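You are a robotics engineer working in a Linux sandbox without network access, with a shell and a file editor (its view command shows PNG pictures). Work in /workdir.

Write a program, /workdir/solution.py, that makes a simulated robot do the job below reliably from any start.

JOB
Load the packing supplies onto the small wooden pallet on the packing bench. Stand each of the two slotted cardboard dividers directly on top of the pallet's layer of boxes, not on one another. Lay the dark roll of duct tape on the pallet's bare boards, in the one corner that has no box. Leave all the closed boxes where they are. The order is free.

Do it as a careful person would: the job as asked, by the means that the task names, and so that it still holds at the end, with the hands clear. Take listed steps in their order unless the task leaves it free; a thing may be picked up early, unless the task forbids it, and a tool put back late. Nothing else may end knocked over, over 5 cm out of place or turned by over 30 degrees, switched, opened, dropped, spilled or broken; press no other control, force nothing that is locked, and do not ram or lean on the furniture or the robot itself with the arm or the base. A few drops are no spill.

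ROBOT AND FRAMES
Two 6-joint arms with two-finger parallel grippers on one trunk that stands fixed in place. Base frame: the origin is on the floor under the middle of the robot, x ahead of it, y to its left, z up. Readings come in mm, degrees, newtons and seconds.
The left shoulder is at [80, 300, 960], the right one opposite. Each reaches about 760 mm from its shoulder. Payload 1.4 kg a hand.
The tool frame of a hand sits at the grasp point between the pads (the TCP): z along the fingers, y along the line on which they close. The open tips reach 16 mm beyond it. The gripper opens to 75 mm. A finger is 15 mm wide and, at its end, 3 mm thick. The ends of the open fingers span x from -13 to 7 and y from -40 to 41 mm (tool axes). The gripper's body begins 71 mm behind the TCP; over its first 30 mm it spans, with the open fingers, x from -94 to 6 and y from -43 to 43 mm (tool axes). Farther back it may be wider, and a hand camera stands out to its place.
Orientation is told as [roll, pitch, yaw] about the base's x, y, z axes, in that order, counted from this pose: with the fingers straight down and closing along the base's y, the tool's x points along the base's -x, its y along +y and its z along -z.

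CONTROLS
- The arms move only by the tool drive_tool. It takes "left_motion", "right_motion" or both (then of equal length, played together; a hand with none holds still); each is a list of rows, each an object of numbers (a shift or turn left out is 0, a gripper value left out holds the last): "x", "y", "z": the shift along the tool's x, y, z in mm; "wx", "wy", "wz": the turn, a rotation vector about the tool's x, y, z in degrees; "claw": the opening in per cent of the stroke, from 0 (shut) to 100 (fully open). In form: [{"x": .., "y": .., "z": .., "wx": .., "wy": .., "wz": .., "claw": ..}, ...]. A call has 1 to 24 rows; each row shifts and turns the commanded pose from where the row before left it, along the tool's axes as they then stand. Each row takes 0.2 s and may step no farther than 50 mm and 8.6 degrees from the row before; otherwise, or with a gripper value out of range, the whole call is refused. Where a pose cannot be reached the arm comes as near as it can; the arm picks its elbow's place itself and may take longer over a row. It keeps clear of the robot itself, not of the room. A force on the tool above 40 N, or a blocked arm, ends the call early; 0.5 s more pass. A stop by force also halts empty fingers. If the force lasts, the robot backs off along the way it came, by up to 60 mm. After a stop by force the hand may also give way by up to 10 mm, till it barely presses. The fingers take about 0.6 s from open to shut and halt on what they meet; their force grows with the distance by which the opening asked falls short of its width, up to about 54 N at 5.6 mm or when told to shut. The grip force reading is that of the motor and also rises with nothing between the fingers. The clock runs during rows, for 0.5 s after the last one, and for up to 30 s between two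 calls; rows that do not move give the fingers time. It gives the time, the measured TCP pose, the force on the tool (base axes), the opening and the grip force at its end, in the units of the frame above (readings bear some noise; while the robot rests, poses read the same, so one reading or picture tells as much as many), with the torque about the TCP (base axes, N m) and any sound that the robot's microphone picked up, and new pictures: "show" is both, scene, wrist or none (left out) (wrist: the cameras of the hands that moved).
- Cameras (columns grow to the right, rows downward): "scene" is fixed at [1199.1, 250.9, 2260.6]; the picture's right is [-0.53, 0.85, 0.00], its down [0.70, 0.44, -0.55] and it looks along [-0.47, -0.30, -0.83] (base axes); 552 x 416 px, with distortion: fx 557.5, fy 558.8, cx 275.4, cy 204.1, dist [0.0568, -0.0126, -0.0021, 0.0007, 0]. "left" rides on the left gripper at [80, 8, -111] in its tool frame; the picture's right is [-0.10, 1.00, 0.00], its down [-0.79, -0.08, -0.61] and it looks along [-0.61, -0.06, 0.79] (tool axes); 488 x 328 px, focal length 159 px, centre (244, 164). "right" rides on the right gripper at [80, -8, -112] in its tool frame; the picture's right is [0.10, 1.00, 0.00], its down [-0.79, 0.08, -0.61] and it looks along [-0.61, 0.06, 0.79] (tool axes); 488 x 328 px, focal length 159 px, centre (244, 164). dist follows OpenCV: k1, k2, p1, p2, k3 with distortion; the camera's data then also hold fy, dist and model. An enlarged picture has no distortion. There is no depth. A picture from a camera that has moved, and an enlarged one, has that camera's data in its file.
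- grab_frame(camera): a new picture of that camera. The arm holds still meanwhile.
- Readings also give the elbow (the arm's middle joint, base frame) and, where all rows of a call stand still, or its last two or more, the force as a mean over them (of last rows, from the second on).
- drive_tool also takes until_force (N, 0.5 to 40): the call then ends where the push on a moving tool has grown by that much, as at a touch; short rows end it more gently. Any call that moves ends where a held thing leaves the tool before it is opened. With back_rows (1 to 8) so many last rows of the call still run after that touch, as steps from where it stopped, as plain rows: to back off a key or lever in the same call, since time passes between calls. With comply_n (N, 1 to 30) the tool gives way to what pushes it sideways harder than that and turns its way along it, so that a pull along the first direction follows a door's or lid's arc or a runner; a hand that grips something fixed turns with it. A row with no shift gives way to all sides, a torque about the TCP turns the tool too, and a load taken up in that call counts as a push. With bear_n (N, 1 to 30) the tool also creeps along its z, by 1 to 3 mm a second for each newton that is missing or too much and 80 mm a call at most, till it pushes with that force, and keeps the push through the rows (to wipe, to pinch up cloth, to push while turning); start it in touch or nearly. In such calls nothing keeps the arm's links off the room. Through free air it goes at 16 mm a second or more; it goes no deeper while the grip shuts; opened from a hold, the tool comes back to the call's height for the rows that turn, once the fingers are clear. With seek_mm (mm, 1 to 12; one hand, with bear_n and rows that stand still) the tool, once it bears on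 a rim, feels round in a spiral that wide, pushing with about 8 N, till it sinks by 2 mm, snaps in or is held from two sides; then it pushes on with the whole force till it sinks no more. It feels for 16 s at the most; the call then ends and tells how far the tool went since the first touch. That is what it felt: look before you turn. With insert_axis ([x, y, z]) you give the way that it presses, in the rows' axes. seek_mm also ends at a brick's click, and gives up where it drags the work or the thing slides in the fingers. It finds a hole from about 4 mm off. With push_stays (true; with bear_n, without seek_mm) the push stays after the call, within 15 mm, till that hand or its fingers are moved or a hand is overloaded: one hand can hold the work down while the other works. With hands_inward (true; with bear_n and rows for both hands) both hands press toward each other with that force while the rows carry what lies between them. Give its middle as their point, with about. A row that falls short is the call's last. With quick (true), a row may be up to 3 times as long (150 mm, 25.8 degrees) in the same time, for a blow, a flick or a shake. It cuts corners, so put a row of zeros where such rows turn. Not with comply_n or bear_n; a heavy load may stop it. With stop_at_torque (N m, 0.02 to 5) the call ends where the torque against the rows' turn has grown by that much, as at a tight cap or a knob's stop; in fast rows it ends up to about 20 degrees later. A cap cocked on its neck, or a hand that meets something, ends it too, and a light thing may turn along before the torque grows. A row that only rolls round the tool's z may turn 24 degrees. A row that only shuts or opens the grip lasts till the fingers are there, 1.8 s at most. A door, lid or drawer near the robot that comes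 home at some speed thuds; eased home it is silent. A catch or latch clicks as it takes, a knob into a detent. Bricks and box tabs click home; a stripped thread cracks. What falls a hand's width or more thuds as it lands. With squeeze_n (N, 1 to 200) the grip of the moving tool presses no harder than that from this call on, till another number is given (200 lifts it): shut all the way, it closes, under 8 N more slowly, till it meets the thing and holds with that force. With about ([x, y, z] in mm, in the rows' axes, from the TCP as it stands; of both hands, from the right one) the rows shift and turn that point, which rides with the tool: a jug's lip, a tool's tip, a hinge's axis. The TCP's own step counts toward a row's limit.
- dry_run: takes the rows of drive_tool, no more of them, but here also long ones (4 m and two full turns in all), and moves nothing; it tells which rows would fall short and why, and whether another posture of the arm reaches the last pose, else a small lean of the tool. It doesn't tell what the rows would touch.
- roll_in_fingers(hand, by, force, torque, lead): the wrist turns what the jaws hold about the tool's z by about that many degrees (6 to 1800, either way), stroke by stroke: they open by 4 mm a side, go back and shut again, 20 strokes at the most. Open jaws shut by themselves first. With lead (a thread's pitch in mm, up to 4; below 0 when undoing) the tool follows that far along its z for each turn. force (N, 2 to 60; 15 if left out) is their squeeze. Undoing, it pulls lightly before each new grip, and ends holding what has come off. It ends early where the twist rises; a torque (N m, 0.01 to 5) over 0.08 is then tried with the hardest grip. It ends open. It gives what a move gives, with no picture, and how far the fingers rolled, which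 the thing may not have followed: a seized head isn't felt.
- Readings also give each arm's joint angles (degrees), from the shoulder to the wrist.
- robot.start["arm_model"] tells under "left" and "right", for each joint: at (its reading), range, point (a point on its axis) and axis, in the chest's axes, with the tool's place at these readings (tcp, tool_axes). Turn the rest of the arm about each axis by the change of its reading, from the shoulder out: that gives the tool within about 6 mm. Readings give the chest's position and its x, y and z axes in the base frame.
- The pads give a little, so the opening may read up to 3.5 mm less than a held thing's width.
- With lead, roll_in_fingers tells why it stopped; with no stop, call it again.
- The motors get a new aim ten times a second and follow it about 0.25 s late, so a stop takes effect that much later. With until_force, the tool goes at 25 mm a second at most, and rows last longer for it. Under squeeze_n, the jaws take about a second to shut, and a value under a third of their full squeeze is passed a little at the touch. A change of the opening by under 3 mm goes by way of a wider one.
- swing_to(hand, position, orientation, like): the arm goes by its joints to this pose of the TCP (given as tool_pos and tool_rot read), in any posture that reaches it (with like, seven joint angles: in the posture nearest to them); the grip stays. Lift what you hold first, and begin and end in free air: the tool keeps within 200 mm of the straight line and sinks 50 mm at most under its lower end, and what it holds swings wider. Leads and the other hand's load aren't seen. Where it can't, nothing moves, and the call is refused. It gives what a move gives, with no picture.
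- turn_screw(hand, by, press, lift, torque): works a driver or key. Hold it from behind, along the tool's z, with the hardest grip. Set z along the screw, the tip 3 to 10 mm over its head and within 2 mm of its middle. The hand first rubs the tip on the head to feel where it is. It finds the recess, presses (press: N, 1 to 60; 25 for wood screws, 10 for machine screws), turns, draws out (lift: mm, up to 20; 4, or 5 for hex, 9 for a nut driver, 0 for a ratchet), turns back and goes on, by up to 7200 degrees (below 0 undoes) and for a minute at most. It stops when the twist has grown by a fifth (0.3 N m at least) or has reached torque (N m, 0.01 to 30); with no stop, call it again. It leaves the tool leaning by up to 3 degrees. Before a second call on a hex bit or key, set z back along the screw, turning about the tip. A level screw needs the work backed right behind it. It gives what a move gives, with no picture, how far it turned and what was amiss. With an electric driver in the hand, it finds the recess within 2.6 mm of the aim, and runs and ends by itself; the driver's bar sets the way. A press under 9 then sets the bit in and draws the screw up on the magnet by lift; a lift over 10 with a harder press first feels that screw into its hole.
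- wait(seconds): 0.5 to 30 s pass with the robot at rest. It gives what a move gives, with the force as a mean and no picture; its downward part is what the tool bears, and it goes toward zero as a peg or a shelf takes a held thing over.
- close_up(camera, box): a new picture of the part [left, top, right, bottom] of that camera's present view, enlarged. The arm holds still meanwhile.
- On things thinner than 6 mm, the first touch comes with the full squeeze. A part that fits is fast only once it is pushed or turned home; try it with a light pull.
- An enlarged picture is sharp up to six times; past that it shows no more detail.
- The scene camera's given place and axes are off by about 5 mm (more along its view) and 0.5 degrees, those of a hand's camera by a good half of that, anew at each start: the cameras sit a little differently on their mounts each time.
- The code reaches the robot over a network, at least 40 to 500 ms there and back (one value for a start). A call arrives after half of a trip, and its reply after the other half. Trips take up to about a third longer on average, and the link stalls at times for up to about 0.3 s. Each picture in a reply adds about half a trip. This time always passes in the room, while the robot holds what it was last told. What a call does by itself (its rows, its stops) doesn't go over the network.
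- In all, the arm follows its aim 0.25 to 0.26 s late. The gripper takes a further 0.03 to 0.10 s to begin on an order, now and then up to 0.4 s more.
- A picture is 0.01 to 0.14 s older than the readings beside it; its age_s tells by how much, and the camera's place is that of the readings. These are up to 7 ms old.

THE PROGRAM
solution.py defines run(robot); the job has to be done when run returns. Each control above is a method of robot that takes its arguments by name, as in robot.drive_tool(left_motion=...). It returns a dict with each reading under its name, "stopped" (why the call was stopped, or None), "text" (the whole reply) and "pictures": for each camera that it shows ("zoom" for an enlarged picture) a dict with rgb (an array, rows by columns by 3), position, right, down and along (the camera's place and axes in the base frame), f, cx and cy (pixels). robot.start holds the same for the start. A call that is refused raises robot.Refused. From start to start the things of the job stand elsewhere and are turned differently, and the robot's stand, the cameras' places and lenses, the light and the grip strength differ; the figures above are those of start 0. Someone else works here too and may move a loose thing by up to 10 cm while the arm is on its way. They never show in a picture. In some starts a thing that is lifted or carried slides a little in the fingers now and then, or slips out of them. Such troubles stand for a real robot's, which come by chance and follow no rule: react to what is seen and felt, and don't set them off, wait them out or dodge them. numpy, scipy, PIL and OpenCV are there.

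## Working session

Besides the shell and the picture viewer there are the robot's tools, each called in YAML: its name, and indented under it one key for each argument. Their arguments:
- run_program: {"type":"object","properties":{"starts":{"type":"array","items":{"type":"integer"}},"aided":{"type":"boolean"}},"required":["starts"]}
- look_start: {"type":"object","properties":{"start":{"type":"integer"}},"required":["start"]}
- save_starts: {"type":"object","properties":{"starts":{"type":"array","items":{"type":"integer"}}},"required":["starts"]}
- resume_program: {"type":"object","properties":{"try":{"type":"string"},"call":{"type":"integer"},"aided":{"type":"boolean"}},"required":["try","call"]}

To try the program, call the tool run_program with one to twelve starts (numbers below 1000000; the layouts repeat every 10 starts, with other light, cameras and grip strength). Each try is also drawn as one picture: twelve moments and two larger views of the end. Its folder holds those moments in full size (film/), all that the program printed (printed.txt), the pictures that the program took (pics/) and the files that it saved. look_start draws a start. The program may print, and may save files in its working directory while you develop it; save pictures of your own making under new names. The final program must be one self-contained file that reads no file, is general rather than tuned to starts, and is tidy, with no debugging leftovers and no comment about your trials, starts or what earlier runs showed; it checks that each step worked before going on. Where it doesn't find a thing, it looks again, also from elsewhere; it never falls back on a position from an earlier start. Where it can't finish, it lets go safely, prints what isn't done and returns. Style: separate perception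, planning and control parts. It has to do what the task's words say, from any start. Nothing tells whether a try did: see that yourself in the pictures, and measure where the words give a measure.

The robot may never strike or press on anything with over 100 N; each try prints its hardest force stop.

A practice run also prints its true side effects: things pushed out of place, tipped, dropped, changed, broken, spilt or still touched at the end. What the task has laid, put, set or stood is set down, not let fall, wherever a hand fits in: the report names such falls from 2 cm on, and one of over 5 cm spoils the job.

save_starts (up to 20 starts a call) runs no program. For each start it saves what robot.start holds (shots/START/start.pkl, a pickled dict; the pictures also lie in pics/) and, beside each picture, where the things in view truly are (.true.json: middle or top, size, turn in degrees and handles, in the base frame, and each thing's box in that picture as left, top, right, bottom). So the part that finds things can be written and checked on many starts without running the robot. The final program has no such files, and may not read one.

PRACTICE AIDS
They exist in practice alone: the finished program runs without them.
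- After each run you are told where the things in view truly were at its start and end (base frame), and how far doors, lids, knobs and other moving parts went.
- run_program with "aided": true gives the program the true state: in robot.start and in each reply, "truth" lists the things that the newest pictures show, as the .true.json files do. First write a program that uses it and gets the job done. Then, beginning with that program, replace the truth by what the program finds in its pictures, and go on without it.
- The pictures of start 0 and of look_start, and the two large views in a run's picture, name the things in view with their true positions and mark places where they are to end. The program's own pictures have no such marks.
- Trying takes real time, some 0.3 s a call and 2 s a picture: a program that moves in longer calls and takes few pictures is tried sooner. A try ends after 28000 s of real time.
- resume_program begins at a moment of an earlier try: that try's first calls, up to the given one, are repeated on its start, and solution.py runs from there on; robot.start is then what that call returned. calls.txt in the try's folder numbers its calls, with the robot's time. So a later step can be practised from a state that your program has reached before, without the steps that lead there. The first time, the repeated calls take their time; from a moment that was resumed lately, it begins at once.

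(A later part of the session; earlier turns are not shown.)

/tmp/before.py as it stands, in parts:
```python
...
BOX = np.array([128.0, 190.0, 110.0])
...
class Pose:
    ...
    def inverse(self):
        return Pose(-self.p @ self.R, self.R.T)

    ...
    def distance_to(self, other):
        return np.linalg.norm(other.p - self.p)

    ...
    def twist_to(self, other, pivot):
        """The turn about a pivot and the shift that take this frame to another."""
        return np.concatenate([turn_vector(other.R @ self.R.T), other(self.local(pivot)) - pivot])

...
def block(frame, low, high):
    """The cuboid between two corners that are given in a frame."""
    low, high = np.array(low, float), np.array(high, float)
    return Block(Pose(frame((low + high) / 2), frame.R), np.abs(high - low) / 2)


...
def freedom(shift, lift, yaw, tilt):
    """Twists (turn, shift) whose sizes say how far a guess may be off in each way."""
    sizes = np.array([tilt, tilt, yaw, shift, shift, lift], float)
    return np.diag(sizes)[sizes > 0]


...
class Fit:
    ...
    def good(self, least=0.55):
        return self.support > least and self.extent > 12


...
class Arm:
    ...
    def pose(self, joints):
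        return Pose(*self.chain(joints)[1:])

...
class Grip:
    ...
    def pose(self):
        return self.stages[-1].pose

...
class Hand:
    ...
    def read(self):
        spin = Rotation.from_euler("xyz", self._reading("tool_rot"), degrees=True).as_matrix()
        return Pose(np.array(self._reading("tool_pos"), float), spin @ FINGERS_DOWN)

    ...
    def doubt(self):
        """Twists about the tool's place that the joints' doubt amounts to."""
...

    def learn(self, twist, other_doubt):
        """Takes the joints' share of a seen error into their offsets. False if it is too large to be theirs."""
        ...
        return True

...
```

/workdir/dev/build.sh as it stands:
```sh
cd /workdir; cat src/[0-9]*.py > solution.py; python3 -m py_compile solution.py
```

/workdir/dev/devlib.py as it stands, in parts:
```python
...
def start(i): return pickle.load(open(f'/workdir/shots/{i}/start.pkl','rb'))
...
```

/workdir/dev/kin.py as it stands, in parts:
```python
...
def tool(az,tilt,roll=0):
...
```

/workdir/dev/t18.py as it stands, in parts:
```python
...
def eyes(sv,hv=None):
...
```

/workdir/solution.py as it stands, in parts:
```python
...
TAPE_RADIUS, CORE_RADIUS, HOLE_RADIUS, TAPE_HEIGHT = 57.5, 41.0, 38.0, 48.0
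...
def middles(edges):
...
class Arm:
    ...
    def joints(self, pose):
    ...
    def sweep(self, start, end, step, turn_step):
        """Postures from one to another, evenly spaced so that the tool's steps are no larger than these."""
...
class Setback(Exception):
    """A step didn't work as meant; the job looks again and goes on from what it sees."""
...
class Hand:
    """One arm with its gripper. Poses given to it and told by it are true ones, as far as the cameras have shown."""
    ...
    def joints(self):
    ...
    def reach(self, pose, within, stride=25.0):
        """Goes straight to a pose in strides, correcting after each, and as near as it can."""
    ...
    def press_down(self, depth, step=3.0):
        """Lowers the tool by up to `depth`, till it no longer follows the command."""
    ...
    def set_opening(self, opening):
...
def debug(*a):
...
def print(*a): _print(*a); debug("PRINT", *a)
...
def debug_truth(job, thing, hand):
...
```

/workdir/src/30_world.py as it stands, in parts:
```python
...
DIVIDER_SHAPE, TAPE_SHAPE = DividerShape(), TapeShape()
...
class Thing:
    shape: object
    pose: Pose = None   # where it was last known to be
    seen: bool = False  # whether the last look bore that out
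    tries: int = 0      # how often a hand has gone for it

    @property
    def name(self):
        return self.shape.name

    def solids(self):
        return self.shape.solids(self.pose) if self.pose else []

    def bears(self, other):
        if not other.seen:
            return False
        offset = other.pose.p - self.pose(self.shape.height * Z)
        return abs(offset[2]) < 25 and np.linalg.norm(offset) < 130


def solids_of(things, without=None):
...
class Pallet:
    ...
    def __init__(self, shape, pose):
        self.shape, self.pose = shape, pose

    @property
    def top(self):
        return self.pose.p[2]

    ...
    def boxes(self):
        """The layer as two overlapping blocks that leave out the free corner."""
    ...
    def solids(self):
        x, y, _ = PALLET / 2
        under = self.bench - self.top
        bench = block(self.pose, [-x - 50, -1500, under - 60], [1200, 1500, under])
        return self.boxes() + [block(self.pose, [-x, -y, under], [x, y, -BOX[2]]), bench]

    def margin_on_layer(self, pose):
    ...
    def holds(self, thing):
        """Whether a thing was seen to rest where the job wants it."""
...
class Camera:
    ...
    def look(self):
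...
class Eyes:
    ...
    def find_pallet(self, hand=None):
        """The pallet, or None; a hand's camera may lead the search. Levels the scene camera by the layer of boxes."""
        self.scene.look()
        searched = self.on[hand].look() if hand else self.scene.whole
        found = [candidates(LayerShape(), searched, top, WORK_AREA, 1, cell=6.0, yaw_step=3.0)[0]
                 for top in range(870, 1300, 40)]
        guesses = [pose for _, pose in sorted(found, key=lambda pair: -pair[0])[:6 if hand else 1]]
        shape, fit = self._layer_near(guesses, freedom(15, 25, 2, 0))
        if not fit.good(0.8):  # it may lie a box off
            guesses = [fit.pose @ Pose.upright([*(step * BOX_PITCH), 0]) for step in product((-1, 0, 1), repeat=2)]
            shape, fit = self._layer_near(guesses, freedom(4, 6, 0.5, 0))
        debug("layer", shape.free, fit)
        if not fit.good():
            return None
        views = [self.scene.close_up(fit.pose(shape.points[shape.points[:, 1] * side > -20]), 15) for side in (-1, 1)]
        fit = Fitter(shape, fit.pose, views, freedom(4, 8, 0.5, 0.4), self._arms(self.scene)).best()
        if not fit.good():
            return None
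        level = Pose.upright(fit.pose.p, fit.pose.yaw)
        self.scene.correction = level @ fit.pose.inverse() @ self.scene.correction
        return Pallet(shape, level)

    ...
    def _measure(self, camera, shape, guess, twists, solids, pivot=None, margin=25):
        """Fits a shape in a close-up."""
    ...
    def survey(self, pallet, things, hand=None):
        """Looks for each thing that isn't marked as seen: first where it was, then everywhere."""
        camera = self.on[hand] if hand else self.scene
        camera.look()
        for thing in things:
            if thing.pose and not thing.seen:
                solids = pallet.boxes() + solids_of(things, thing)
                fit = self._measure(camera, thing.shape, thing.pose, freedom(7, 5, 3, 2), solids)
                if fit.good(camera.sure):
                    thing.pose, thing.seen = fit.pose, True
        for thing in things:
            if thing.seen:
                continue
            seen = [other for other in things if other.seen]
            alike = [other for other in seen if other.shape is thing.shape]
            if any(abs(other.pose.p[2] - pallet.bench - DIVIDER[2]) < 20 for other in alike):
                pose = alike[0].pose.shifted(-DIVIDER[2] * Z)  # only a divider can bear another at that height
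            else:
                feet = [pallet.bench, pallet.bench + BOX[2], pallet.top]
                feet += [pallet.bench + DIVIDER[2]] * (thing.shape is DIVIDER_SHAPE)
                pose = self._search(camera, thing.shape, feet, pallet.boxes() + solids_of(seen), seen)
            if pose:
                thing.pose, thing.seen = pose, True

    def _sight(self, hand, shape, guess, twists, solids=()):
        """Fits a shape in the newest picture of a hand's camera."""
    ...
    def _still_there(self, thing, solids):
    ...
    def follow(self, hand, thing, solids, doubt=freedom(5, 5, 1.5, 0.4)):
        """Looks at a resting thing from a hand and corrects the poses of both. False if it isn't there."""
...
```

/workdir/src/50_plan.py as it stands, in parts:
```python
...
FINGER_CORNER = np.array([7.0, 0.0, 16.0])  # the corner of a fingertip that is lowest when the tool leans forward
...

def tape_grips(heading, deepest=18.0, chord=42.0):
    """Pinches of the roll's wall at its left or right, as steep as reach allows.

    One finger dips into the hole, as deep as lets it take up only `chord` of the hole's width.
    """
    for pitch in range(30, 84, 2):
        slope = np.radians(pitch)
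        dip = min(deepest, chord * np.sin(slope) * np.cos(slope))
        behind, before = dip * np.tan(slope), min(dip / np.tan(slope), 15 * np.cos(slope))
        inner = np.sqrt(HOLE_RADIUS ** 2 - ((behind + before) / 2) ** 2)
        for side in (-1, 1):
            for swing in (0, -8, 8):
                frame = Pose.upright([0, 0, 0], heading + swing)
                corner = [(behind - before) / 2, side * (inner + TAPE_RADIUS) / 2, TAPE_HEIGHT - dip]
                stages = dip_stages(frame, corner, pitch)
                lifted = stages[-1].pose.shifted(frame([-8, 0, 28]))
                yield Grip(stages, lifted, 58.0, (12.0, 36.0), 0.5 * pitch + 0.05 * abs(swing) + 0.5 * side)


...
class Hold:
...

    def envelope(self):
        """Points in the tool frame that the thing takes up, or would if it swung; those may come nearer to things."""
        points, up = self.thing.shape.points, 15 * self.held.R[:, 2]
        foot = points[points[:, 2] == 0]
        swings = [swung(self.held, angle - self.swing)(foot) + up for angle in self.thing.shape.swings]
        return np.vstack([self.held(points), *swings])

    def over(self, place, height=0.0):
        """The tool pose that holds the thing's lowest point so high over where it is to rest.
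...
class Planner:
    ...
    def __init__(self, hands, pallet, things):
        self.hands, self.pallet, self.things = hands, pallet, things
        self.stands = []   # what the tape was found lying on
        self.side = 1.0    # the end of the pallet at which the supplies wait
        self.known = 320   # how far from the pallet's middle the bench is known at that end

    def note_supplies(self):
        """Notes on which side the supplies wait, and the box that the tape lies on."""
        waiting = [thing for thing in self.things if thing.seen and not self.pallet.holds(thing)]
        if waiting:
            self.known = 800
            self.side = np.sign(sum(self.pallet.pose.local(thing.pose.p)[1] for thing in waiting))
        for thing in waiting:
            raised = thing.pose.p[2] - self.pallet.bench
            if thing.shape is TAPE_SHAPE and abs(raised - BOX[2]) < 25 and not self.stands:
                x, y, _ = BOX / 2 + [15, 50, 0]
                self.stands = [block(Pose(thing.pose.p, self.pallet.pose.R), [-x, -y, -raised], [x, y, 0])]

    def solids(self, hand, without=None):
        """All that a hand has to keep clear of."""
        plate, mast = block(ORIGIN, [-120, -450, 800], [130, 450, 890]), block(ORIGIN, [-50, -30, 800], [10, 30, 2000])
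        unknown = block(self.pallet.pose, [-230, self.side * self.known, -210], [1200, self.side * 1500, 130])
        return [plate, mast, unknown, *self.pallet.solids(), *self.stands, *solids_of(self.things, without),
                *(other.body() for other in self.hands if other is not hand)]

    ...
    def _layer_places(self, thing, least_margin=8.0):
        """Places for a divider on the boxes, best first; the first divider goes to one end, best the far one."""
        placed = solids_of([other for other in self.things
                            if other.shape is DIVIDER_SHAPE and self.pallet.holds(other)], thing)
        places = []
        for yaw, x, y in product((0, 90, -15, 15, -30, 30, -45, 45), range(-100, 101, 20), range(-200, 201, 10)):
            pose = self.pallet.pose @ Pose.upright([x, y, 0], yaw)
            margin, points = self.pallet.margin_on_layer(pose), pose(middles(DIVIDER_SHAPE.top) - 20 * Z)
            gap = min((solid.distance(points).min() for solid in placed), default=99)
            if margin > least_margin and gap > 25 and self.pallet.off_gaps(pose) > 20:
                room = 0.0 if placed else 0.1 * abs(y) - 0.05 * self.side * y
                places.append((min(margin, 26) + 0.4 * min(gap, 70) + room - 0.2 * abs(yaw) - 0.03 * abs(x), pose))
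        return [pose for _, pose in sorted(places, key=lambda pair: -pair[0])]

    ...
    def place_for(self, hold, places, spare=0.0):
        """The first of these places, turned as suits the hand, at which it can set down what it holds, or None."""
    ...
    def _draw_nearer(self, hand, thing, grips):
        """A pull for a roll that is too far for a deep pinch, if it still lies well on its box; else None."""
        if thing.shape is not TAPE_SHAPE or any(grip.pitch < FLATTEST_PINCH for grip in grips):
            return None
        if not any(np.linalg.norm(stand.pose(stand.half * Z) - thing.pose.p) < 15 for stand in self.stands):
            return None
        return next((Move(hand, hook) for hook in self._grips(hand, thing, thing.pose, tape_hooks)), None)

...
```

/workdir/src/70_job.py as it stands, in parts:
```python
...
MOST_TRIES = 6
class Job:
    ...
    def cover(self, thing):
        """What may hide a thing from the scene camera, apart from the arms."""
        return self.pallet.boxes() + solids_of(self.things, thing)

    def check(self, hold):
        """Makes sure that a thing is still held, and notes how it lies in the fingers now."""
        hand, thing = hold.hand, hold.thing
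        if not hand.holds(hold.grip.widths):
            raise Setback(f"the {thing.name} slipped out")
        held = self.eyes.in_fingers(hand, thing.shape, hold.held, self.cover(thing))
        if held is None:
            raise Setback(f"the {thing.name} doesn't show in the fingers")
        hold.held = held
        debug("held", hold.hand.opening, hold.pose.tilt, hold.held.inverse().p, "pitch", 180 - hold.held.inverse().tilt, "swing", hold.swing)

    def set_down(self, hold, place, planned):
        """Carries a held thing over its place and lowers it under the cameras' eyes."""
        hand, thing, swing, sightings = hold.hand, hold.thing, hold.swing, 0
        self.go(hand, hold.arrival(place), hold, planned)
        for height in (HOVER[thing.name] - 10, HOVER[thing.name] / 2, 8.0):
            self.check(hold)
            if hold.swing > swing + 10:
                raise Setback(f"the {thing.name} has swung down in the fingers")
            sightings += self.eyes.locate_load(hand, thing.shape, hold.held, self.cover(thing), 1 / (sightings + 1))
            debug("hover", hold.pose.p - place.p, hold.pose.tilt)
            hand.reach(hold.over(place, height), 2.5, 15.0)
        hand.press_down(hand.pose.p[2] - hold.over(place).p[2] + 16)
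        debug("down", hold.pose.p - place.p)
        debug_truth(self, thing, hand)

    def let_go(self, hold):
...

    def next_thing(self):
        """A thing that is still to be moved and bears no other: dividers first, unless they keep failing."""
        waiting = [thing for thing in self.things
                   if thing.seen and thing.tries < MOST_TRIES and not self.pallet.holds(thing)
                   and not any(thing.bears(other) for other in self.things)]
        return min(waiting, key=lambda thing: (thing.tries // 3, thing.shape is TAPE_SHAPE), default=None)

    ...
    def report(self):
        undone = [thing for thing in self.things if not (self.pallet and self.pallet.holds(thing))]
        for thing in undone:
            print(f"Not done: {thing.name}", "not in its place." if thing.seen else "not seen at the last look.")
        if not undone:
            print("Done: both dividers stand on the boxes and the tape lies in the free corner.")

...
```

```bash
cd /workdir && python3 - <<'E'
def sub(f, old, new, n=1):
    s=open('src/'+f).read()
    assert s.count(old)==n, (f, old, s.count(old))
    open('src/'+f,'w').write(s.replace(old,new))

sub('30_world.py','''    pose: Pose = None   # where it was last known to be
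    seen: bool = False  # whether the last look bore that out
    tries: int = 0      # how often a hand has gone for it
''','''    pose: Pose = None    # where it was last known to be
    seen: bool = False   # whether the last look bore that out
    rough: bool = False  # whether only a hand's camera has shown it, from afar
    fell: bool = False   # whether it has left the fingers without being set down
    tries: int = 0       # how often a hand has gone for it
''')
sub('30_world.py','''        self.shape, self.pose = shape, pose

    @property
    def top(self):''','''        self.shape, self.pose = shape, pose
        self.stands = []  # room for the box on the bench that the tape was found lying on

    @property
    def top(self):''')
sub('30_world.py','''        return self.boxes() + [block(self.pose, [-x, -y, under], [x, y, -BOX[2]]), bench]
''','''        return [*self.boxes(), *self.stands, block(self.pose, [-x, -y, under], [x, y, -BOX[2]]), bench]

    def cover(self, things, without=None):
        """What may hide a thing from a camera far off, apart from the arms."""
        return self.boxes() + self.stands + solids_of(things, without)
''')
sub('30_world.py','''                solids = pallet.boxes() + solids_of(things, thing)
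                fit = self._measure(camera, thing.shape, thing.pose, freedom(7, 5, 3, 2), solids)
                if fit.good(camera.sure):
                    thing.pose, thing.seen = fit.pose, True
''','''                fit = self._measure(camera, thing.shape, thing.pose, freedom(7, 5, 3, 2), pallet.cover(things, thing))
                if fit.good(camera.sure):
                    thing.pose, thing.seen, thing.rough = fit.pose, True, bool(hand)
''')
sub('30_world.py','''feet, pallet.boxes() + solids_of(seen), seen)
            if pose:
                thing.pose, thing.seen = pose, True
''','''feet, pallet.cover(seen), seen)
            if pose:
                thing.pose, thing.seen, thing.rough = pose, True, bool(hand)
''')
sub('30_world.py','''        self.on[hand].look()
        fit = self._sight(hand, thing.shape, thing.pose, np.vstack([hand.doubt(), doubt]), solids)
        if not fit.good(0.5) or (fit.pose.distance_to(thing.pose) > 18 and not self._still_there(thing, solids)):
            return False
        from_hand = hand.pose.inverse() @ fit.pose
        if not hand.learn(fit.pose.twist_to(thing.pose, hand.pose.p), doubt):
            return False
        thing.pose = hand.pose @ from_hand
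        return True
''','''        doubt = freedom(20, 12, 4, 4) if thing.rough else doubt
        self.on[hand].look()
        fit = self._sight(hand, thing.shape, thing.pose, np.vstack([hand.doubt(), doubt]), solids)
        if not fit.good(0.5):
            return False
        if fit.pose.distance_to(thing.pose) > 18 and not (thing.rough or self._still_there(thing, cover or solids)):
            return False
        from_hand = hand.pose.inverse() @ fit.pose
        if not hand.learn(fit.pose.twist_to(thing.pose, hand.pose.p), doubt):
            return False
        thing.pose, thing.rough = hand.pose @ from_hand, False
        return True
''')
E
grep -n "follow" src/*.py
```

```text
src/30_world.py:161:        if not self.follow(hand, layer, [], freedom(doubt, doubt, 0.3, 0.2)):
src/30_world.py:223:    def follow(self, hand, thing, solids, doubt=freedom(5, 5, 1.5, 0.4)):
src/60_control.py:127:            self.command = self.joints + self.sag  # the robot has given up a command that it couldn't follow
src/60_control.py:159:        """Lowers the tool by up to `depth`, till it no longer follows the command."""
src/70_job.py:95:            if not self.eyes.follow(hand, thing, self.pallet.boxes()):
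```

```bash
cd /workdir && cat > dev/sub.py <<'E'
def sub(f, old, new, n=1):
    s=open('/workdir/src/'+f).read()
    assert s.count(old)==n, (f, old, s.count(old))
    open('/workdir/src/'+f,'w').write(s.replace(old,new))
E
python3 - <<'E'
import sys; sys.path.insert(0,'dev')
from sub import sub
sub('30_world.py','''self.follow(hand, layer, [], freedom(doubt, doubt, 0.3, 0.2))''','''self.follow(hand, layer, doubt=freedom(doubt, doubt, 0.3, 0.2))''')
sub('30_world.py','''    def follow(self, hand, thing, solids, doubt=freedom(5, 5, 1.5, 0.4)):
        """Looks at a resting thing from a hand and corrects the poses of both. False if it isn't there."""
        doubt = freedom(20, 12, 4, 4) if thing.rough else doubt
''','''    def follow(self, hand, thing, solids=(), cover=(), doubt=freedom(5, 5, 1.5, 0.4)):
        """Looks at a resting thing from a hand and corrects the poses of both. False if it isn't there.

        The solids may hide the thing from the hand, the cover from the scene camera.
        """
        doubt = freedom(20, 12, 4, 2) if thing.rough else doubt
''')
sub('30_world.py','self._still_there(thing, cover or solids)','self._still_there(thing, cover)')
sub('70_job.py','self.eyes.follow(hand, thing, self.pallet.boxes())','self.eyes.follow(hand, thing, self.pallet.boxes(), self.cover(thing))')
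sub('70_job.py','''        """What may hide a thing from the scene camera, apart from the arms."""
        return self.pallet.boxes() + solids_of(self.things, thing)
''','''        return self.pallet.cover(self.things, thing)
''')
sub('50_plan.py','''        self.stands = []   # what the tape was found lying on
''','')
sub('50_plan.py','''            if thing.shape is TAPE_SHAPE and abs(raised - BOX[2]) < 25 and not self.stands:
''','''            if thing.shape is TAPE_SHAPE and abs(raised - BOX[2]) < 25 and not self.pallet.stands:
''')
sub('50_plan.py','''                self.stands = [block(''','''                self.pallet.stands = [block(''')
sub('50_plan.py','''*self.pallet.solids(), *self.stands, *solids_of''','''*self.pallet.solids(), *solids_of''')
sub('50_plan.py','''< 15 for stand in self.stands):''','''< 15 for stand in self.pallet.stands):''')
sub('50_plan.py','''        placed = solids_of([other for other in self.things
                            if other.shape is DIVIDER_SHAPE and self.pallet.holds(other)], thing)
''','''        placed = solids_of([other for other in self.things
                            if other.seen and abs(other.pose.p[2] - self.pallet.top) < 15], thing)
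''')
sub('50_plan.py','''pose(middles(DIVIDER_SHAPE.top) - 20 * Z)''','''pose(middles(DIVIDER_SHAPE.top) * [1, 1, 0.2])''')
sub('50_plan.py','''def tape_grips(heading, deepest=18.0, chord=42.0):''','''def tape_grips(heading, deepest=28.0, chord=42.0):''')
sub('50_plan.py','''        dip = min(deepest, chord * np.sin(slope) * np.cos(slope))
''','''        dip = min(deepest, (chord - 15 * np.cos(slope)) / np.tan(slope))
''')
sub('50_plan.py','''    def envelope(self):
''','''    @property
    def loose(self):
        """Whether a roll has slid so far that little is left of the fingers' dip into it."""
        meant, left = (TAPE_HEIGHT - tool(FINGER_CORNER)[2] for tool in (self.grip.pose, self.held.inverse()))
        return self.thing.shape is TAPE_SHAPE and left < min(0.7 * meant, meant - 4)

    def envelope(self):
''')
sub('70_job.py','''        hand.press_down(hand.pose.p[2] - hold.over(place).p[2] + 16)
        debug("down", hold.pose.p - place.p)
        debug_truth(self, thing, hand)
''','''        self.land(hold, place)

    def land(self, hold, place):
        """Lowers a thing that hangs just over a place till it rests there."""
        hold.hand.press_down(hold.hand.pose.p[2] - hold.over(place).p[2] + 16)
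        hold.thing.fell = False
        debug("down", hold.pose.p - place.p)
        debug_truth(self, hold.thing, hold.hand)
''')
sub('70_job.py','''                self.check(hold)
                place = self.planner.place_for(hold, places)
''','''                self.check(hold)
                if attempt == 0 and hold.loose and thing.tries <= MOST_TRIES - 2:
                    print(f"The {thing.name} sits loosely in the fingers and is put back for a new grip.")
                    hand.reach(hold.over(thing.pose, 8.0), 2.5, 15.0)
                    self.land(hold, thing.pose)
                    return
                place = self.planner.place_for(hold, places)
''')
sub('70_job.py','''            if not hand.holds(hold.grip.widths):
                return
''','''            if not hand.holds(hold.grip.widths):
                thing.fell = True
                return
''')
sub('70_job.py','''    def next_thing(self):
        """A thing that is still to be moved and bears no other: dividers first, unless they keep failing."""
        waiting = [thing for thing in self.things
                   if thing.seen and thing.tries < MOST_TRIES and not self.pallet.holds(thing)
''','''    def laid(self, thing):
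        """Whether a thing rests in its place and was set down there."""
        return bool(self.pallet) and self.pallet.holds(thing) and not thing.fell

    def next_thing(self):
        """A thing that is still to be moved and bears no other: dividers first, unless they keep failing."""
        waiting = [thing for thing in self.things
                   if thing.seen and thing.tries < MOST_TRIES and not self.laid(thing)
''')
sub('70_job.py','''        undone = [thing for thing in self.things if not (self.pallet and self.pallet.holds(thing))]
''','''        undone = [thing for thing in self.things if not self.laid(thing)]
''')
sub('70_job.py','''"not in its place." if''','''"not set down in its place." if''')
E
grep -n "raised" -B8 -A3 src/50_plan.py | sed -n 1,30p
cat > dev/drop.py <<'E'


_go0 = Job.go
DROP = {"done": False, "left": None}
def _go1(self, hand, goal, hold=None, planned=None):
    if hold and hold.thing.shape is TAPE_SHAPE and not DROP["done"]:
        DROP["done"] = True
        seed = int(np.asarray(hand.link.robot.start["pictures"]["scene"]["position"]).sum() * 10) if "scene" in hand.link.robot.start["pictures"] else 1
        way = planned or [hand.joints, hand.arm.joints(goal)]
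        total = sum(len(hand.nominal.sweep(a, b, 27.0, 1.5 + 27 / 5)) - 1 for a, b in zip(way, way[1:]))
        DROP["left"] = int(np.random.default_rng(seed + SALT).uniform(0.1, 0.95) * total)
        debug("DROP at row", DROP["left"], "of", total)
    _go0(self, hand, goal, hold, planned)
Job.go = _go1
_drive2 = Hand._drive
def _drive3(self, rows):
    k = DROP["left"]
    if k is None: return _drive2(self, rows)
    if k >= len(rows):
        DROP["left"] -= len(rows)
        return _drive2(self, rows)
    DROP["left"] = None
    rows = rows[:k + 3]; rows[k] = dict(rows[k], claw=55.0)
    try: _drive2(self, rows)
    except Setback: pass
    self.command = self.joints + self.sag
    print("TEST drop near", self.pose.p.round())
    self.set_opening(0)
    raise Setback("test drop")
Hand._drive = _drive3
SALT = 0
E
sh dev/build.sh && cat dev/drop.py >> solution.py && python3 -m py_compile solution.py && awk 'length>120{print FILENAME": "FNR": "length}' src/[0-7]*.py
```

```text
146-
147-    def note_supplies(self):
148-        """Notes on which side the supplies wait, and the box that the tape lies on."""
149-        waiting = [thing for thing in self.things if thing.seen and not self.pallet.holds(thing)]
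150-        if waiting:
151-            self.known = 800
152-            self.side = np.sign(sum(self.pallet.pose.local(thing.pose.p)[1] for thing in waiting))
153-        for thing in waiting:
154:            raised = thing.pose.p[2] - self.pallet.bench
155:            if thing.shape is TAPE_SHAPE and abs(raised - BOX[2]) < 25 and not self.pallet.stands:
156-                x, y, _ = BOX / 2 + [15, 50, 0]
157:                self.pallet.stands = [block(Pose(thing.pose.p, self.pallet.pose.R), [-x, -y, -raised], [x, y, 0])]
158-
159-    def solids(self, hand, without=None):
160-        """All that a hand has to keep clear of."""
src/60_control.py: 97: 144
src/70_job.py: 89: 134
src/70_job.py: 109: 171
src/70_job.py: 148: 141
src/70_job.py: 241: 122
```

```bash
cd /workdir && python3 - <<'E'
import sys; sys.path.insert(0,'dev')
from sub import sub
sub('70_job.py','''            print(f"Not done: {thing.name}", "not set down in its place." if thing.seen else "not seen at the last look.")
''','''            state = "not set down in its place" if thing.seen else "not seen at the last look"
            print(f"Not done: {thing.name} {state}.")
''')
sub('50_plan.py','''        if waiting:
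            self.known = 800
''','''        if waiting and not any(thing.tries for thing in self.things):
            self.known = 800
''')
E
sh dev/build.sh && cat dev/drop.py >> solution.py && python3 -m py_compile solution.py
```

```text
(no output)
```

run_program:
  starts: [120,121,122,123,124,125,126,127,128,129,130,131]
  aided: false

```text
start 120: the program ran to its end; ended at 767 s after 512 calls; force stops 0; side effects: tape roll was dropped, not set down; duct tape was let fall 12 cm into its place; picture: runs/029_start120/film.png
truly, at the start (base frame, mm): small cardboard divider middle [520.0, 180.0, 1085.0], turned -90.0 degrees; pallet stack top [610.0, -300.0, 1070.0], turned -90.0 degrees; small cardboard divider middle [520.0, 179.0, 935.0], turned -90.0 degrees; duct tape middle [730.0, 151.0, 994.0], turned -3.0 degrees; free pallet corner top [475.0, -100.0, 960.0], turned -90.0 degrees; cardboard box middle [476.0, -498.0, 1015.0], turned -90.0 degrees; cardboard box middle [476.0, -300.0, 1015.0], turned -90.0 degrees; cardboard box middle [610.0, -498.0, 1015.0], turned -90.0 degrees; cardboard box middle [610.0, -300.0, 1015.0], turned -91.0 degrees; small wooden pallet middle [610.0, -300.0, 910.0], turned -90.0 degrees
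truly, at the end (base frame, mm): small cardboard divider middle [615.0, -438.0, 1145.0], turned -90.0 degrees; small cardboard divider middle [672.0, -188.0, 1145.0], turned -75.0 degrees; duct tape middle [480.0, 88.0, 884.0], turned -9.0 degrees; free pallet corner top [475.0, -100.0, 960.0], turned -90.0 degrees; cardboard box middle [476.0, -498.0, 1015.0], turned -90.0 degrees; cardboard box middle [476.0, -300.0, 1015.0], turned -90.0 degrees; cardboard box middle [610.0, -498.0, 1015.0], turned -90.0 degrees
TEST drop near [ 416.  -19. 1062.]
Setback: test drop.
Setback: the left hand fell short of its way.
Setback: the left hand fell short of its way.
Setback: the left hand doesn't get to the tape.
Setback: the left hand doesn't get to the tape.
Setback: the left hand doesn't get to the tape.
Setback: the left hand doesn't get to the tape.
Not done: tape not set down in its place.

start 121: the program ran to its end; ended at 401 s after 273 calls; force stops 0; side effects: none; picture: runs/029_start121/film.png
truly, at the start (base frame, mm): small cardboard divider middle [520.0, 230.0, 1085.0], turned -90.0 degrees; pallet stack top [610.0, -250.0, 1070.0], turned -90.0 degrees; small cardboard divider middle [520.0, 229.0, 935.0], turned -90.0 degrees; duct tape middle [729.0, 265.0, 994.0], turned -75.0 degrees; free pallet corner top [475.0, -50.0, 960.0], turned -90.0 degrees; cardboard box middle [476.0, -448.0, 1015.0], turned -90.0 degrees; cardboard box middle [476.0, -250.0, 1015.0], turned -90.0 degrees; cardboard box middle [610.0, -448.0, 1015.0], turned -90.0 degrees; cardboard box middle [610.0, -250.0, 1015.0], turned -91.0 degrees; small wooden pallet middle [610.0, -250.0, 910.0], turned -90.0 degrees; cardboard box middle [730.0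, 230.0, 915.0], turned -90.0 degrees
truly, at the end (base frame, mm): small cardboard divider middle [616.0, -385.0, 1145.0], turned -90.0 degrees; small cardboard divider middle [675.0, -128.0, 1145.0], turned -75.0 degrees; duct tape middle [473.0, -45.0, 984.0], turned -135.0 degrees; cardboard box middle [476.0, -448.0, 1015.0], turned -90.0 degrees; cardboard box middle [476.0, -250.0, 1015.0], turned -90.0 degrees; cardboard box middle [610.0, -448.0, 1015.0], turned -90.0 degrees
truly, parts that move: right case flap turns from 0 (shut) to 165 (open) degrees: 125 at the start, 125 to 125 on the way, 125 at the end
TEST drop near [ 463.   91. 1074.]
Setback: test drop.
Setback: the left hand fell short of its way.
Setback: the left hand fell short of its way.
Done: both dividers stand on the boxes and the tape lies in the free corner.

start 122: the program ran to its end; ended at 681 s after 557 calls; force stops 0; side effects: tape roll was dropped, not set down; duct tape was let fall 14 cm into its place; picture: runs/029_start122/film.png
truly, at the start (base frame, mm): small cardboard divider middle [520.0, 230.0, 1085.0], turned -90.0 degrees; pallet stack top [610.0, -250.0, 1070.0], turned -90.0 degrees; small cardboard divider middle [520.0, 229.0, 935.0], turned -90.0 degrees; duct tape middle [743.0, 231.0, 994.0], turned 18.0 degrees; free pallet corner top [475.0, -50.0, 960.0], turned -90.0 degrees; cardboard box middle [476.0, -448.0, 1015.0], turned -90.0 degrees; cardboard box middle [476.0, -250.0, 1015.0], turned -90.0 degrees; cardboard box middle [610.0, -448.0, 1015.0], turned -90.0 degrees; cardboard box middle [610.0, -250.0, 1015.0], turned -91.0 degrees; small wooden pallet middle [610.0, -250.0, 910.0], turned -90.0 degrees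; cardboard box middle [730.0, 230.0, 915.0], turned -90.0 degrees
truly, at the end (base frame, mm): small cardboard divider middle [615.0, -389.0, 1145.0], turned -92.0 degrees; small cardboard divider middle [676.0, -140.0, 1145.0], turned -76.0 degrees; duct tape middle [482.0, 139.0, 884.0], turned -27.0 degrees; free pallet corner top [475.0, -50.0, 960.0], turned -90.0 degrees; cardboard box middle [476.0, -448.0, 1015.0], turned -90.0 degrees; cardboard box middle [476.0, -250.0, 1015.0], turned -90.0 degrees; cardboard box middle [610.0, -448.0, 1015.0], turned -90.0 degrees
truly, parts that move: right case flap turns from 0 (shut) to 165 (open) degrees: 125 at the start, 125 to 125 on the way, 125 at the end
The tape sits loosely in the fingers and is put back for a new grip.
TEST drop near [ 476.  114. 1062.]
Setback: test drop.
Setback: the left hand fell short of its way.
Setback: the left hand doesn't get to the tape.
Setback: the left hand doesn't get to the tape.
Setback: the left hand doesn't get to the tape.
Setback: the left hand fell short of its way.
Not done: tape not set down in its place.

start 123: the program ran to its end; ended at 459 s after 340 calls; force stops 0; side effects: none; picture: runs/029_start123/film.png
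truly, at the start (base frame, mm): small cardboard divider middle [520.0, 230.0, 1085.0], turned -90.0 degrees; pallet stack top [610.0, -250.0, 1070.0], turned -90.0 degrees; small cardboard divider middle [520.0, 229.0, 935.0], turned -90.0 degrees; duct tape middle [732.0, 255.0, 994.0], turned -14.0 degrees; free pallet corner top [475.0, -50.0, 960.0], turned -90.0 degrees; cardboard box middle [476.0, -448.0, 1015.0], turned -90.0 degrees; cardboard box middle [476.0, -250.0, 1015.0], turned -90.0 degrees; cardboard box middle [610.0, -448.0, 1015.0], turned -90.0 degrees; cardboard box middle [610.0, -250.0, 1015.0], turned -91.0 degrees; small wooden pallet middle [610.0, -250.0, 910.0], turned -90.0 degrees; cardboard box middle [730.0, 230.0, 915.0], turned -90.0 degrees
truly, at the end (base frame, mm): small cardboard divider middle [611.0, -391.0, 1145.0], turned -90.0 degrees; small cardboard divider middle [671.0, -140.0, 1145.0], turned -75.0 degrees; duct tape middle [478.0, -49.0, 984.0], turned 12.0 degrees; cardboard box middle [476.0, -448.0, 1015.0], turned -90.0 degrees; cardboard box middle [476.0, -250.0, 1015.0], turned -90.0 degrees; cardboard box middle [610.0, -448.0, 1015.0], turned -90.0 degrees
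truly, parts that move: right case flap turns from 0 (shut) to 165 (open) degrees: 125 at the start, 125 to 125 on the way, 125 at the end
Setback: the divider is not where it was.
TEST drop near [ 407.   36. 1073.]
Setback: test drop.
Setback: the left hand fell short of its way.
Done: both dividers stand on the boxes and the tape lies in the free corner.

start 124: the program ran to its end; ended at 378 s after 304 calls; force stops 0; side effects: none; picture: runs/029_start124/film.png
truly, at the start (base frame, mm): small cardboard divider middle [470.0, 180.0, 1085.0], turned -90.0 degrees; pallet stack top [560.0, -300.0, 1070.0], turned -90.0 degrees; small cardboard divider middle [470.0, 179.0, 935.0], turned -90.0 degrees; duct tape middle [684.0, 214.0, 994.0], turned 73.0 degrees; free pallet corner top [425.0, -100.0, 960.0], turned -90.0 degrees; cardboard box middle [426.0, -498.0, 1015.0], turned -90.0 degrees; cardboard box middle [426.0, -300.0, 1015.0], turned -90.0 degrees; cardboard box middle [560.0, -498.0, 1015.0], turned -90.0 degrees; cardboard box middle [560.0, -300.0, 1015.0], turned -91.0 degrees; small wooden pallet middle [560.0, -300.0, 910.0], turned -90.0 degrees; cardboard box middle [680.0, 180.0, 915.0], turned -90.0 degrees
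truly, at the end (base frame, mm): small cardboard divider middle [565.0, -440.0, 1145.0], turned -90.0 degrees; small cardboard divider middle [620.0, -188.0, 1145.0], turned -75.0 degrees; duct tape middle [425.0, -98.0, 984.0], turned 55.0 degrees; cardboard box middle [426.0, -498.0, 1015.0], turned -90.0 degrees; cardboard box middle [426.0, -300.0, 1015.0], turned -90.0 degrees; cardboard box middle [560.0, -498.0, 1015.0], turned -90.0 degrees
truly, parts that move: right case flap turns from 0 (shut) to 165 (open) degrees: 125 at the start, 125 to 125 on the way, 125 at the end
TEST drop near [ 503.   87. 1047.]
Setback: test drop.
Setback: the left hand was stopped: stopped in row 2 (left hand): the held thing left the tool; the commanded pose is now the measured one.
Done: both dividers stand on the boxes and the tape lies in the free corner.

start 125: the program ran to its end; ended at 497 s after 351 calls; force stops 0; side effects: none; picture: runs/029_start125/film.png
truly, at the start (base frame, mm): small cardboard divider middle [570.0, 180.0, 1085.0], turned -90.0 degrees; pallet stack top [660.0, -300.0, 1070.0], turned -90.0 degrees; small cardboard divider middle [570.0, 179.0, 935.0], turned -90.0 degrees; duct tape middle [776.0, 200.0, 994.0], turned -90.0 degrees; free pallet corner top [525.0, -100.0, 960.0], turned -90.0 degrees; cardboard box middle [526.0, -300.0, 1015.0], turned -90.0 degrees; cardboard box middle [526.0, -498.0, 1015.0], turned -90.0 degrees; small wooden pallet middle [660.0, -300.0, 910.0], turned -90.0 degrees; cardboard box middle [660.0, -300.0, 1015.0], turned -91.0 degrees; cardboard box middle [780.0, 180.0, 915.0], turned -90.0 degrees; cardboard box middle [660.0, -498.0, 1015.0], turned -90.0 degrees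; cardboard box middle [660.0, -102.0, 1015.0], turned -90.0 degrees
truly, at the end (base frame, mm): small cardboard divider middle [664.0, -439.0, 1145.0], turned -89.0 degrees; small cardboard divider middle [727.0, -187.0, 1145.0], turned -73.0 degrees; duct tape middle [529.0, -93.0, 984.0], turned -138.0 degrees; cardboard box middle [526.0, -498.0, 1015.0], turned -90.0 degrees; cardboard box middle [526.0, -300.0, 1015.0], turned -90.0 degrees
truly, parts that move: right case flap turns from 0 (shut) to 165 (open) degrees: 125 at the start, 125 to 125 on the way, 125 at the end
TEST drop near [ 454.    8. 1088.]
Setback: test drop.
Setback: the left hand fell short of its way.
Done: both dividers stand on the boxes and the tape lies in the free corner.

start 126: the program ran to its end; ended at 753 s after 578 calls; force stops 0; side effects: tape roll was dropped, not set down; duct tape was let fall 11 cm into its place; picture: runs/029_start126/film.png
truly, at the start (base frame, mm): small cardboard divider middle [520.0, 230.0, 1085.0], turned -90.0 degrees; pallet stack top [610.0, -250.0, 1070.0], turned -90.0 degrees; small cardboard divider middle [520.0, 229.0, 935.0], turned -90.0 degrees; duct tape middle [722.0, 276.0, 994.0], turned -94.0 degrees; free pallet corner top [475.0, -50.0, 960.0], turned -90.0 degrees; cardboard box middle [476.0, -448.0, 1015.0], turned -90.0 degrees; cardboard box middle [476.0, -250.0, 1015.0], turned -90.0 degrees; cardboard box middle [610.0, -448.0, 1015.0], turned -90.0 degrees; cardboard box middle [610.0, -250.0, 1015.0], turned -91.0 degrees; small wooden pallet middle [610.0, -250.0, 910.0], turned -90.0 degrees; cardboard box middle [730.0, 230.0, 915.0], turned -90.0 degrees
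truly, at the end (base frame, mm): small cardboard divider middle [614.0, -389.0, 1145.0], turned -90.0 degrees; small cardboard divider middle [674.0, -149.0, 1145.0], turned -75.0 degrees; duct tape middle [451.0, 218.0, 884.0], turned 84.0 degrees; cardboard box middle [476.0, -448.0, 1015.0], turned -90.0 degrees; cardboard box middle [476.0, -250.0, 1015.0], turned -90.0 degrees; cardboard box middle [610.0, -448.0, 1015.0], turned -90.0 degrees
truly, parts that move: right case flap turns from 0 (shut) to 165 (open) degrees: 125 at the start, 125 to 125 on the way, 125 at the end
TEST drop near [ 452.  -62. 1078.]
Setback: test drop.
Setback: the left hand fell short of its way.
Setback: the left hand doesn't get to the tape.
Setback: the left hand doesn't get to the tape.
Setback: the left hand doesn't get to the tape.
Setback: the left hand doesn't get to the tape.
Setback: the left hand doesn't get to the tape.
Not done: tape not set down in its place.

start 127: the program ran to its end; ended at 387 s after 287 calls; force stops 0; side effects: none; picture: runs/029_start127/film.png
truly, at the start (base frame, mm): small cardboard divider middle [520.0, 230.0, 1085.0], turned -90.0 degrees; pallet stack top [610.0, -250.0, 1070.0], turned -90.0 degrees; small cardboard divider middle [520.0, 229.0, 935.0], turned -90.0 degrees; duct tape middle [716.0, 182.0, 994.0], turned -91.0 degrees; free pallet corner top [475.0, -50.0, 960.0], turned -90.0 degrees; cardboard box middle [476.0, -448.0, 1015.0], turned -90.0 degrees; cardboard box middle [476.0, -250.0, 1015.0], turned -90.0 degrees; cardboard box middle [610.0, -448.0, 1015.0], turned -90.0 degrees; cardboard box middle [610.0, -250.0, 1015.0], turned -91.0 degrees; small wooden pallet middle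 [610.0, -250.0, 910.0], turned -90.0 degrees; cardboard box middle [730.0, 230.0, 915.0], turned -90.0 degrees
truly, at the end (base frame, mm): small cardboard divider middle [617.0, -388.0, 1145.0], turned -89.0 degrees; pallet stack top [610.0, -250.0, 1070.0], turned -90.0 degrees; small cardboard divider middle [656.0, -83.0, 1145.0], turned -122.0 degrees; duct tape middle [473.0, -48.0, 984.0], turned 174.0 degrees; cardboard box middle [476.0, -448.0, 1015.0], turned -90.0 degrees; cardboard box middle [476.0, -250.0, 1015.0], turned -90.0 degrees; cardboard box middle [610.0, -448.0, 1015.0], turned -90.0 degrees
truly, parts that move: right case flap turns from 0 (shut) to 165 (open) degrees: 125 at the start, 125 to 125 on the way, 125 at the end
Setback: the divider is not where it was.
TEST drop near [ 421.   15. 1056.]
Setback: test drop.
Setback: the left hand fell short of its way.
Setback: the left hand fell short of its way.
Done: both dividers stand on the boxes and the tape lies in the free corner.

start 128: the program ran to its end; ended at 377 s after 264 calls; force stops 0; side effects: none; picture: runs/029_start128/film.png
truly, at the start (base frame, mm): small cardboard divider middle [470.0, 180.0, 1085.0], turned -90.0 degrees; pallet stack top [560.0, -300.0, 1070.0], turned -90.0 degrees; small cardboard divider middle [470.0, 179.0, 935.0], turned -90.0 degrees; duct tape middle [682.0, 201.0, 994.0], turned -6.0 degrees; free pallet corner top [425.0, -100.0, 960.0], turned -90.0 degrees; cardboard box middle [426.0, -498.0, 1015.0], turned -90.0 degrees; cardboard box middle [426.0, -300.0, 1015.0], turned -90.0 degrees; cardboard box middle [560.0, -498.0, 1015.0], turned -90.0 degrees; cardboard box middle [560.0, -300.0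, 1015.0], turned -91.0 degrees; small wooden pallet middle [560.0, -300.0, 910.0], turned -90.0 degrees; cardboard box middle [680.0, 180.0, 915.0], turned -90.0 degrees
truly, at the end (base frame, mm): small cardboard divider middle [562.0, -437.0, 1145.0], turned -90.0 degrees; pallet stack top [560.0, -300.0, 1070.0], turned -90.0 degrees; small cardboard divider middle [626.0, -187.0, 1145.0], turned -74.0 degrees; duct tape middle [423.0, -98.0, 984.0], turned -88.0 degrees; free pallet corner top [425.0, -100.0, 960.0], turned -90.0 degrees; cardboard box middle [426.0, -498.0, 1015.0], turned -90.0 degrees; cardboard box middle [426.0, -300.0, 1015.0], turned -90.0 degrees; cardboard box middle [560.0, -498.0, 1015.0], turned -90.0 degrees
truly, parts that move: right case flap turns from 0 (shut) to 165 (open) degrees: 125 at the start, 125 to 125 on the way, 125 at the end
TEST drop near [ 448.   80. 1030.]
Setback: test drop.
Done: both dividers stand on the boxes and the tape lies in the free corner.

start 129: the program ran to its end; ended at 355 s after 266 calls; force stops 0; side effects: none; picture: runs/029_start129/film.png
truly, at the start (base frame, mm): small cardboard divider middle [520.0, 230.0, 1085.0], turned -90.0 degrees; pallet stack top [610.0, -250.0, 1070.0], turned -90.0 degrees; small cardboard divider middle [520.0, 229.0, 935.0], turned -90.0 degrees; duct tape middle [727.0, 205.0, 994.0], turned 93.0 degrees; free pallet corner top [475.0, -50.0, 960.0], turned -90.0 degrees; cardboard box middle [476.0, -448.0, 1015.0], turned -90.0 degrees; cardboard box middle [476.0, -250.0, 1015.0], turned -90.0 degrees; cardboard box middle [610.0, -448.0, 1015.0], turned -90.0 degrees; cardboard box middle [610.0, -250.0, 1015.0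], turned -91.0 degrees; small wooden pallet middle [610.0, -250.0, 910.0], turned -90.0 degrees; cardboard box middle [730.0, 230.0, 915.0], turned -90.0 degrees
truly, at the end (base frame, mm): small cardboard divider middle [618.0, -385.0, 1145.0], turned -90.0 degrees; small cardboard divider middle [679.0, -137.0, 1145.0], turned -75.0 degrees; duct tape middle [479.0, -43.0, 984.0], turned 39.0 degrees; cardboard box middle [476.0, -448.0, 1015.0], turned -90.0 degrees; cardboard box middle [476.0, -250.0, 1015.0], turned -90.0 degrees; cardboard box middle [610.0, -448.0, 1015.0], turned -90.0 degrees
TEST drop near [ 433.  -86. 1085.]
Setback: test drop.
Setback: the left hand fell short of its way.
Done: both dividers stand on the boxes and the tape lies in the free corner.

start 130: the program ran to its end; ended at 732 s after 502 calls; force stops 0; side effects: tape roll was dropped, not set down; duct tape was let fall 16 cm into its place; picture: runs/029_start130/film.png
truly, at the start (base frame, mm): small cardboard divider middle [520.0, 180.0, 1085.0], turned -90.0 degrees; pallet stack top [610.0, -300.0, 1070.0], turned -90.0 degrees; small cardboard divider middle [520.0, 179.0, 935.0], turned -90.0 degrees; duct tape middle [730.0, 151.0, 994.0], turned -3.0 degrees; free pallet corner top [475.0, -100.0, 960.0], turned -90.0 degrees; cardboard box middle [476.0, -498.0, 1015.0], turned -90.0 degrees; cardboard box middle [476.0, -300.0, 1015.0], turned -90.0 degrees; cardboard box middle [610.0, -498.0, 1015.0], turned -90.0 degrees; cardboard box middle [610.0, -300.0, 1015.0], turned -91.0 degrees; small wooden pallet middle [610.0, -300.0, 910.0], turned -90.0 degrees
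truly, at the end (base frame, mm): small cardboard divider middle [614.0, -436.0, 1145.0], turned -90.0 degrees; small cardboard divider middle [672.0, -179.0, 1145.0], turned -74.0 degrees; duct tape middle [578.0, 80.0, 884.0], turned -31.0 degrees; cardboard box middle [476.0, -498.0, 1015.0], turned -90.0 degrees; cardboard box middle [476.0, -300.0, 1015.0], turned -90.0 degrees; cardboard box middle [610.0, -498.0, 1015.0], turned -90.0 degrees
truly, parts that move: right case flap turns from 0 (shut) to 165 (open) degrees: 125 at the start, 125 to 125 on the way, 125 at the end
The tape sits loosely in the fingers and is put back for a new grip.
Setback: the left hand was stopped: stopped in row 1 (left hand): the held thing left the tool; the commanded pose is now the measured one.
TEST drop near [ 485.   62. 1066.]
Setback: test drop.
Setback: the left hand fell short of its way.
Setback: the left hand doesn't get to the tape.
Setback: the left hand doesn't get to the tape.
Setback: the left hand doesn't get to the tape.
Setback: the left hand doesn't get to the tape.
Not done: tape not set down in its place.

start 131: the program ran to its end; ended at 588 s after 452 calls; force stops 0; side effects: none; picture: runs/029_start131/film.png
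truly, at the start (base frame, mm): small cardboard divider middle [520.0, 230.0, 1085.0], turned -90.0 degrees; pallet stack top [610.0, -250.0, 1070.0], turned -90.0 degrees; small cardboard divider middle [520.0, 229.0, 935.0], turned -90.0 degrees; duct tape middle [729.0, 265.0, 994.0], turned -75.0 degrees; free pallet corner top [475.0, -50.0, 960.0], turned -90.0 degrees; cardboard box middle [476.0, -448.0, 1015.0], turned -90.0 degrees; cardboard box middle [476.0, -250.0, 1015.0], turned -90.0 degrees; cardboard box middle [610.0, -448.0, 1015.0], turned -90.0 degrees; cardboard box middle [610.0, -250.0, 1015.0], turned -91.0 degrees; small wooden pallet middle [610.0, -250.0, 910.0], turned -90.0 degrees; cardboard box middle [730.0, 230.0, 915.0], turned -90.0 degrees
truly, at the end (base frame, mm): small cardboard divider middle [611.0, -391.0, 1145.0], turned -91.0 degrees; small cardboard divider middle [668.0, -140.0, 1145.0], turned -75.0 degrees; duct tape middle [475.0, -48.0, 984.0], turned -85.0 degrees; cardboard box middle [476.0, -448.0, 1015.0], turned -90.0 degrees; cardboard box middle [476.0, -250.0, 1015.0], turned -90.0 degrees; cardboard box middle [610.0, -448.0, 1015.0], turned -90.0 degrees
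truly, parts that move: right case flap turns from 0 (shut) to 165 (open) degrees: 125 at the start, 125 to 125 on the way, 125 at the end
TEST drop near [ 442.   59. 1061.]
Setback: test drop.
Setback: the left hand fell short of its way.
Setback: the left hand fell short of its way.
Done: both dividers stand on the boxes and the tape lies in the free corner.
```

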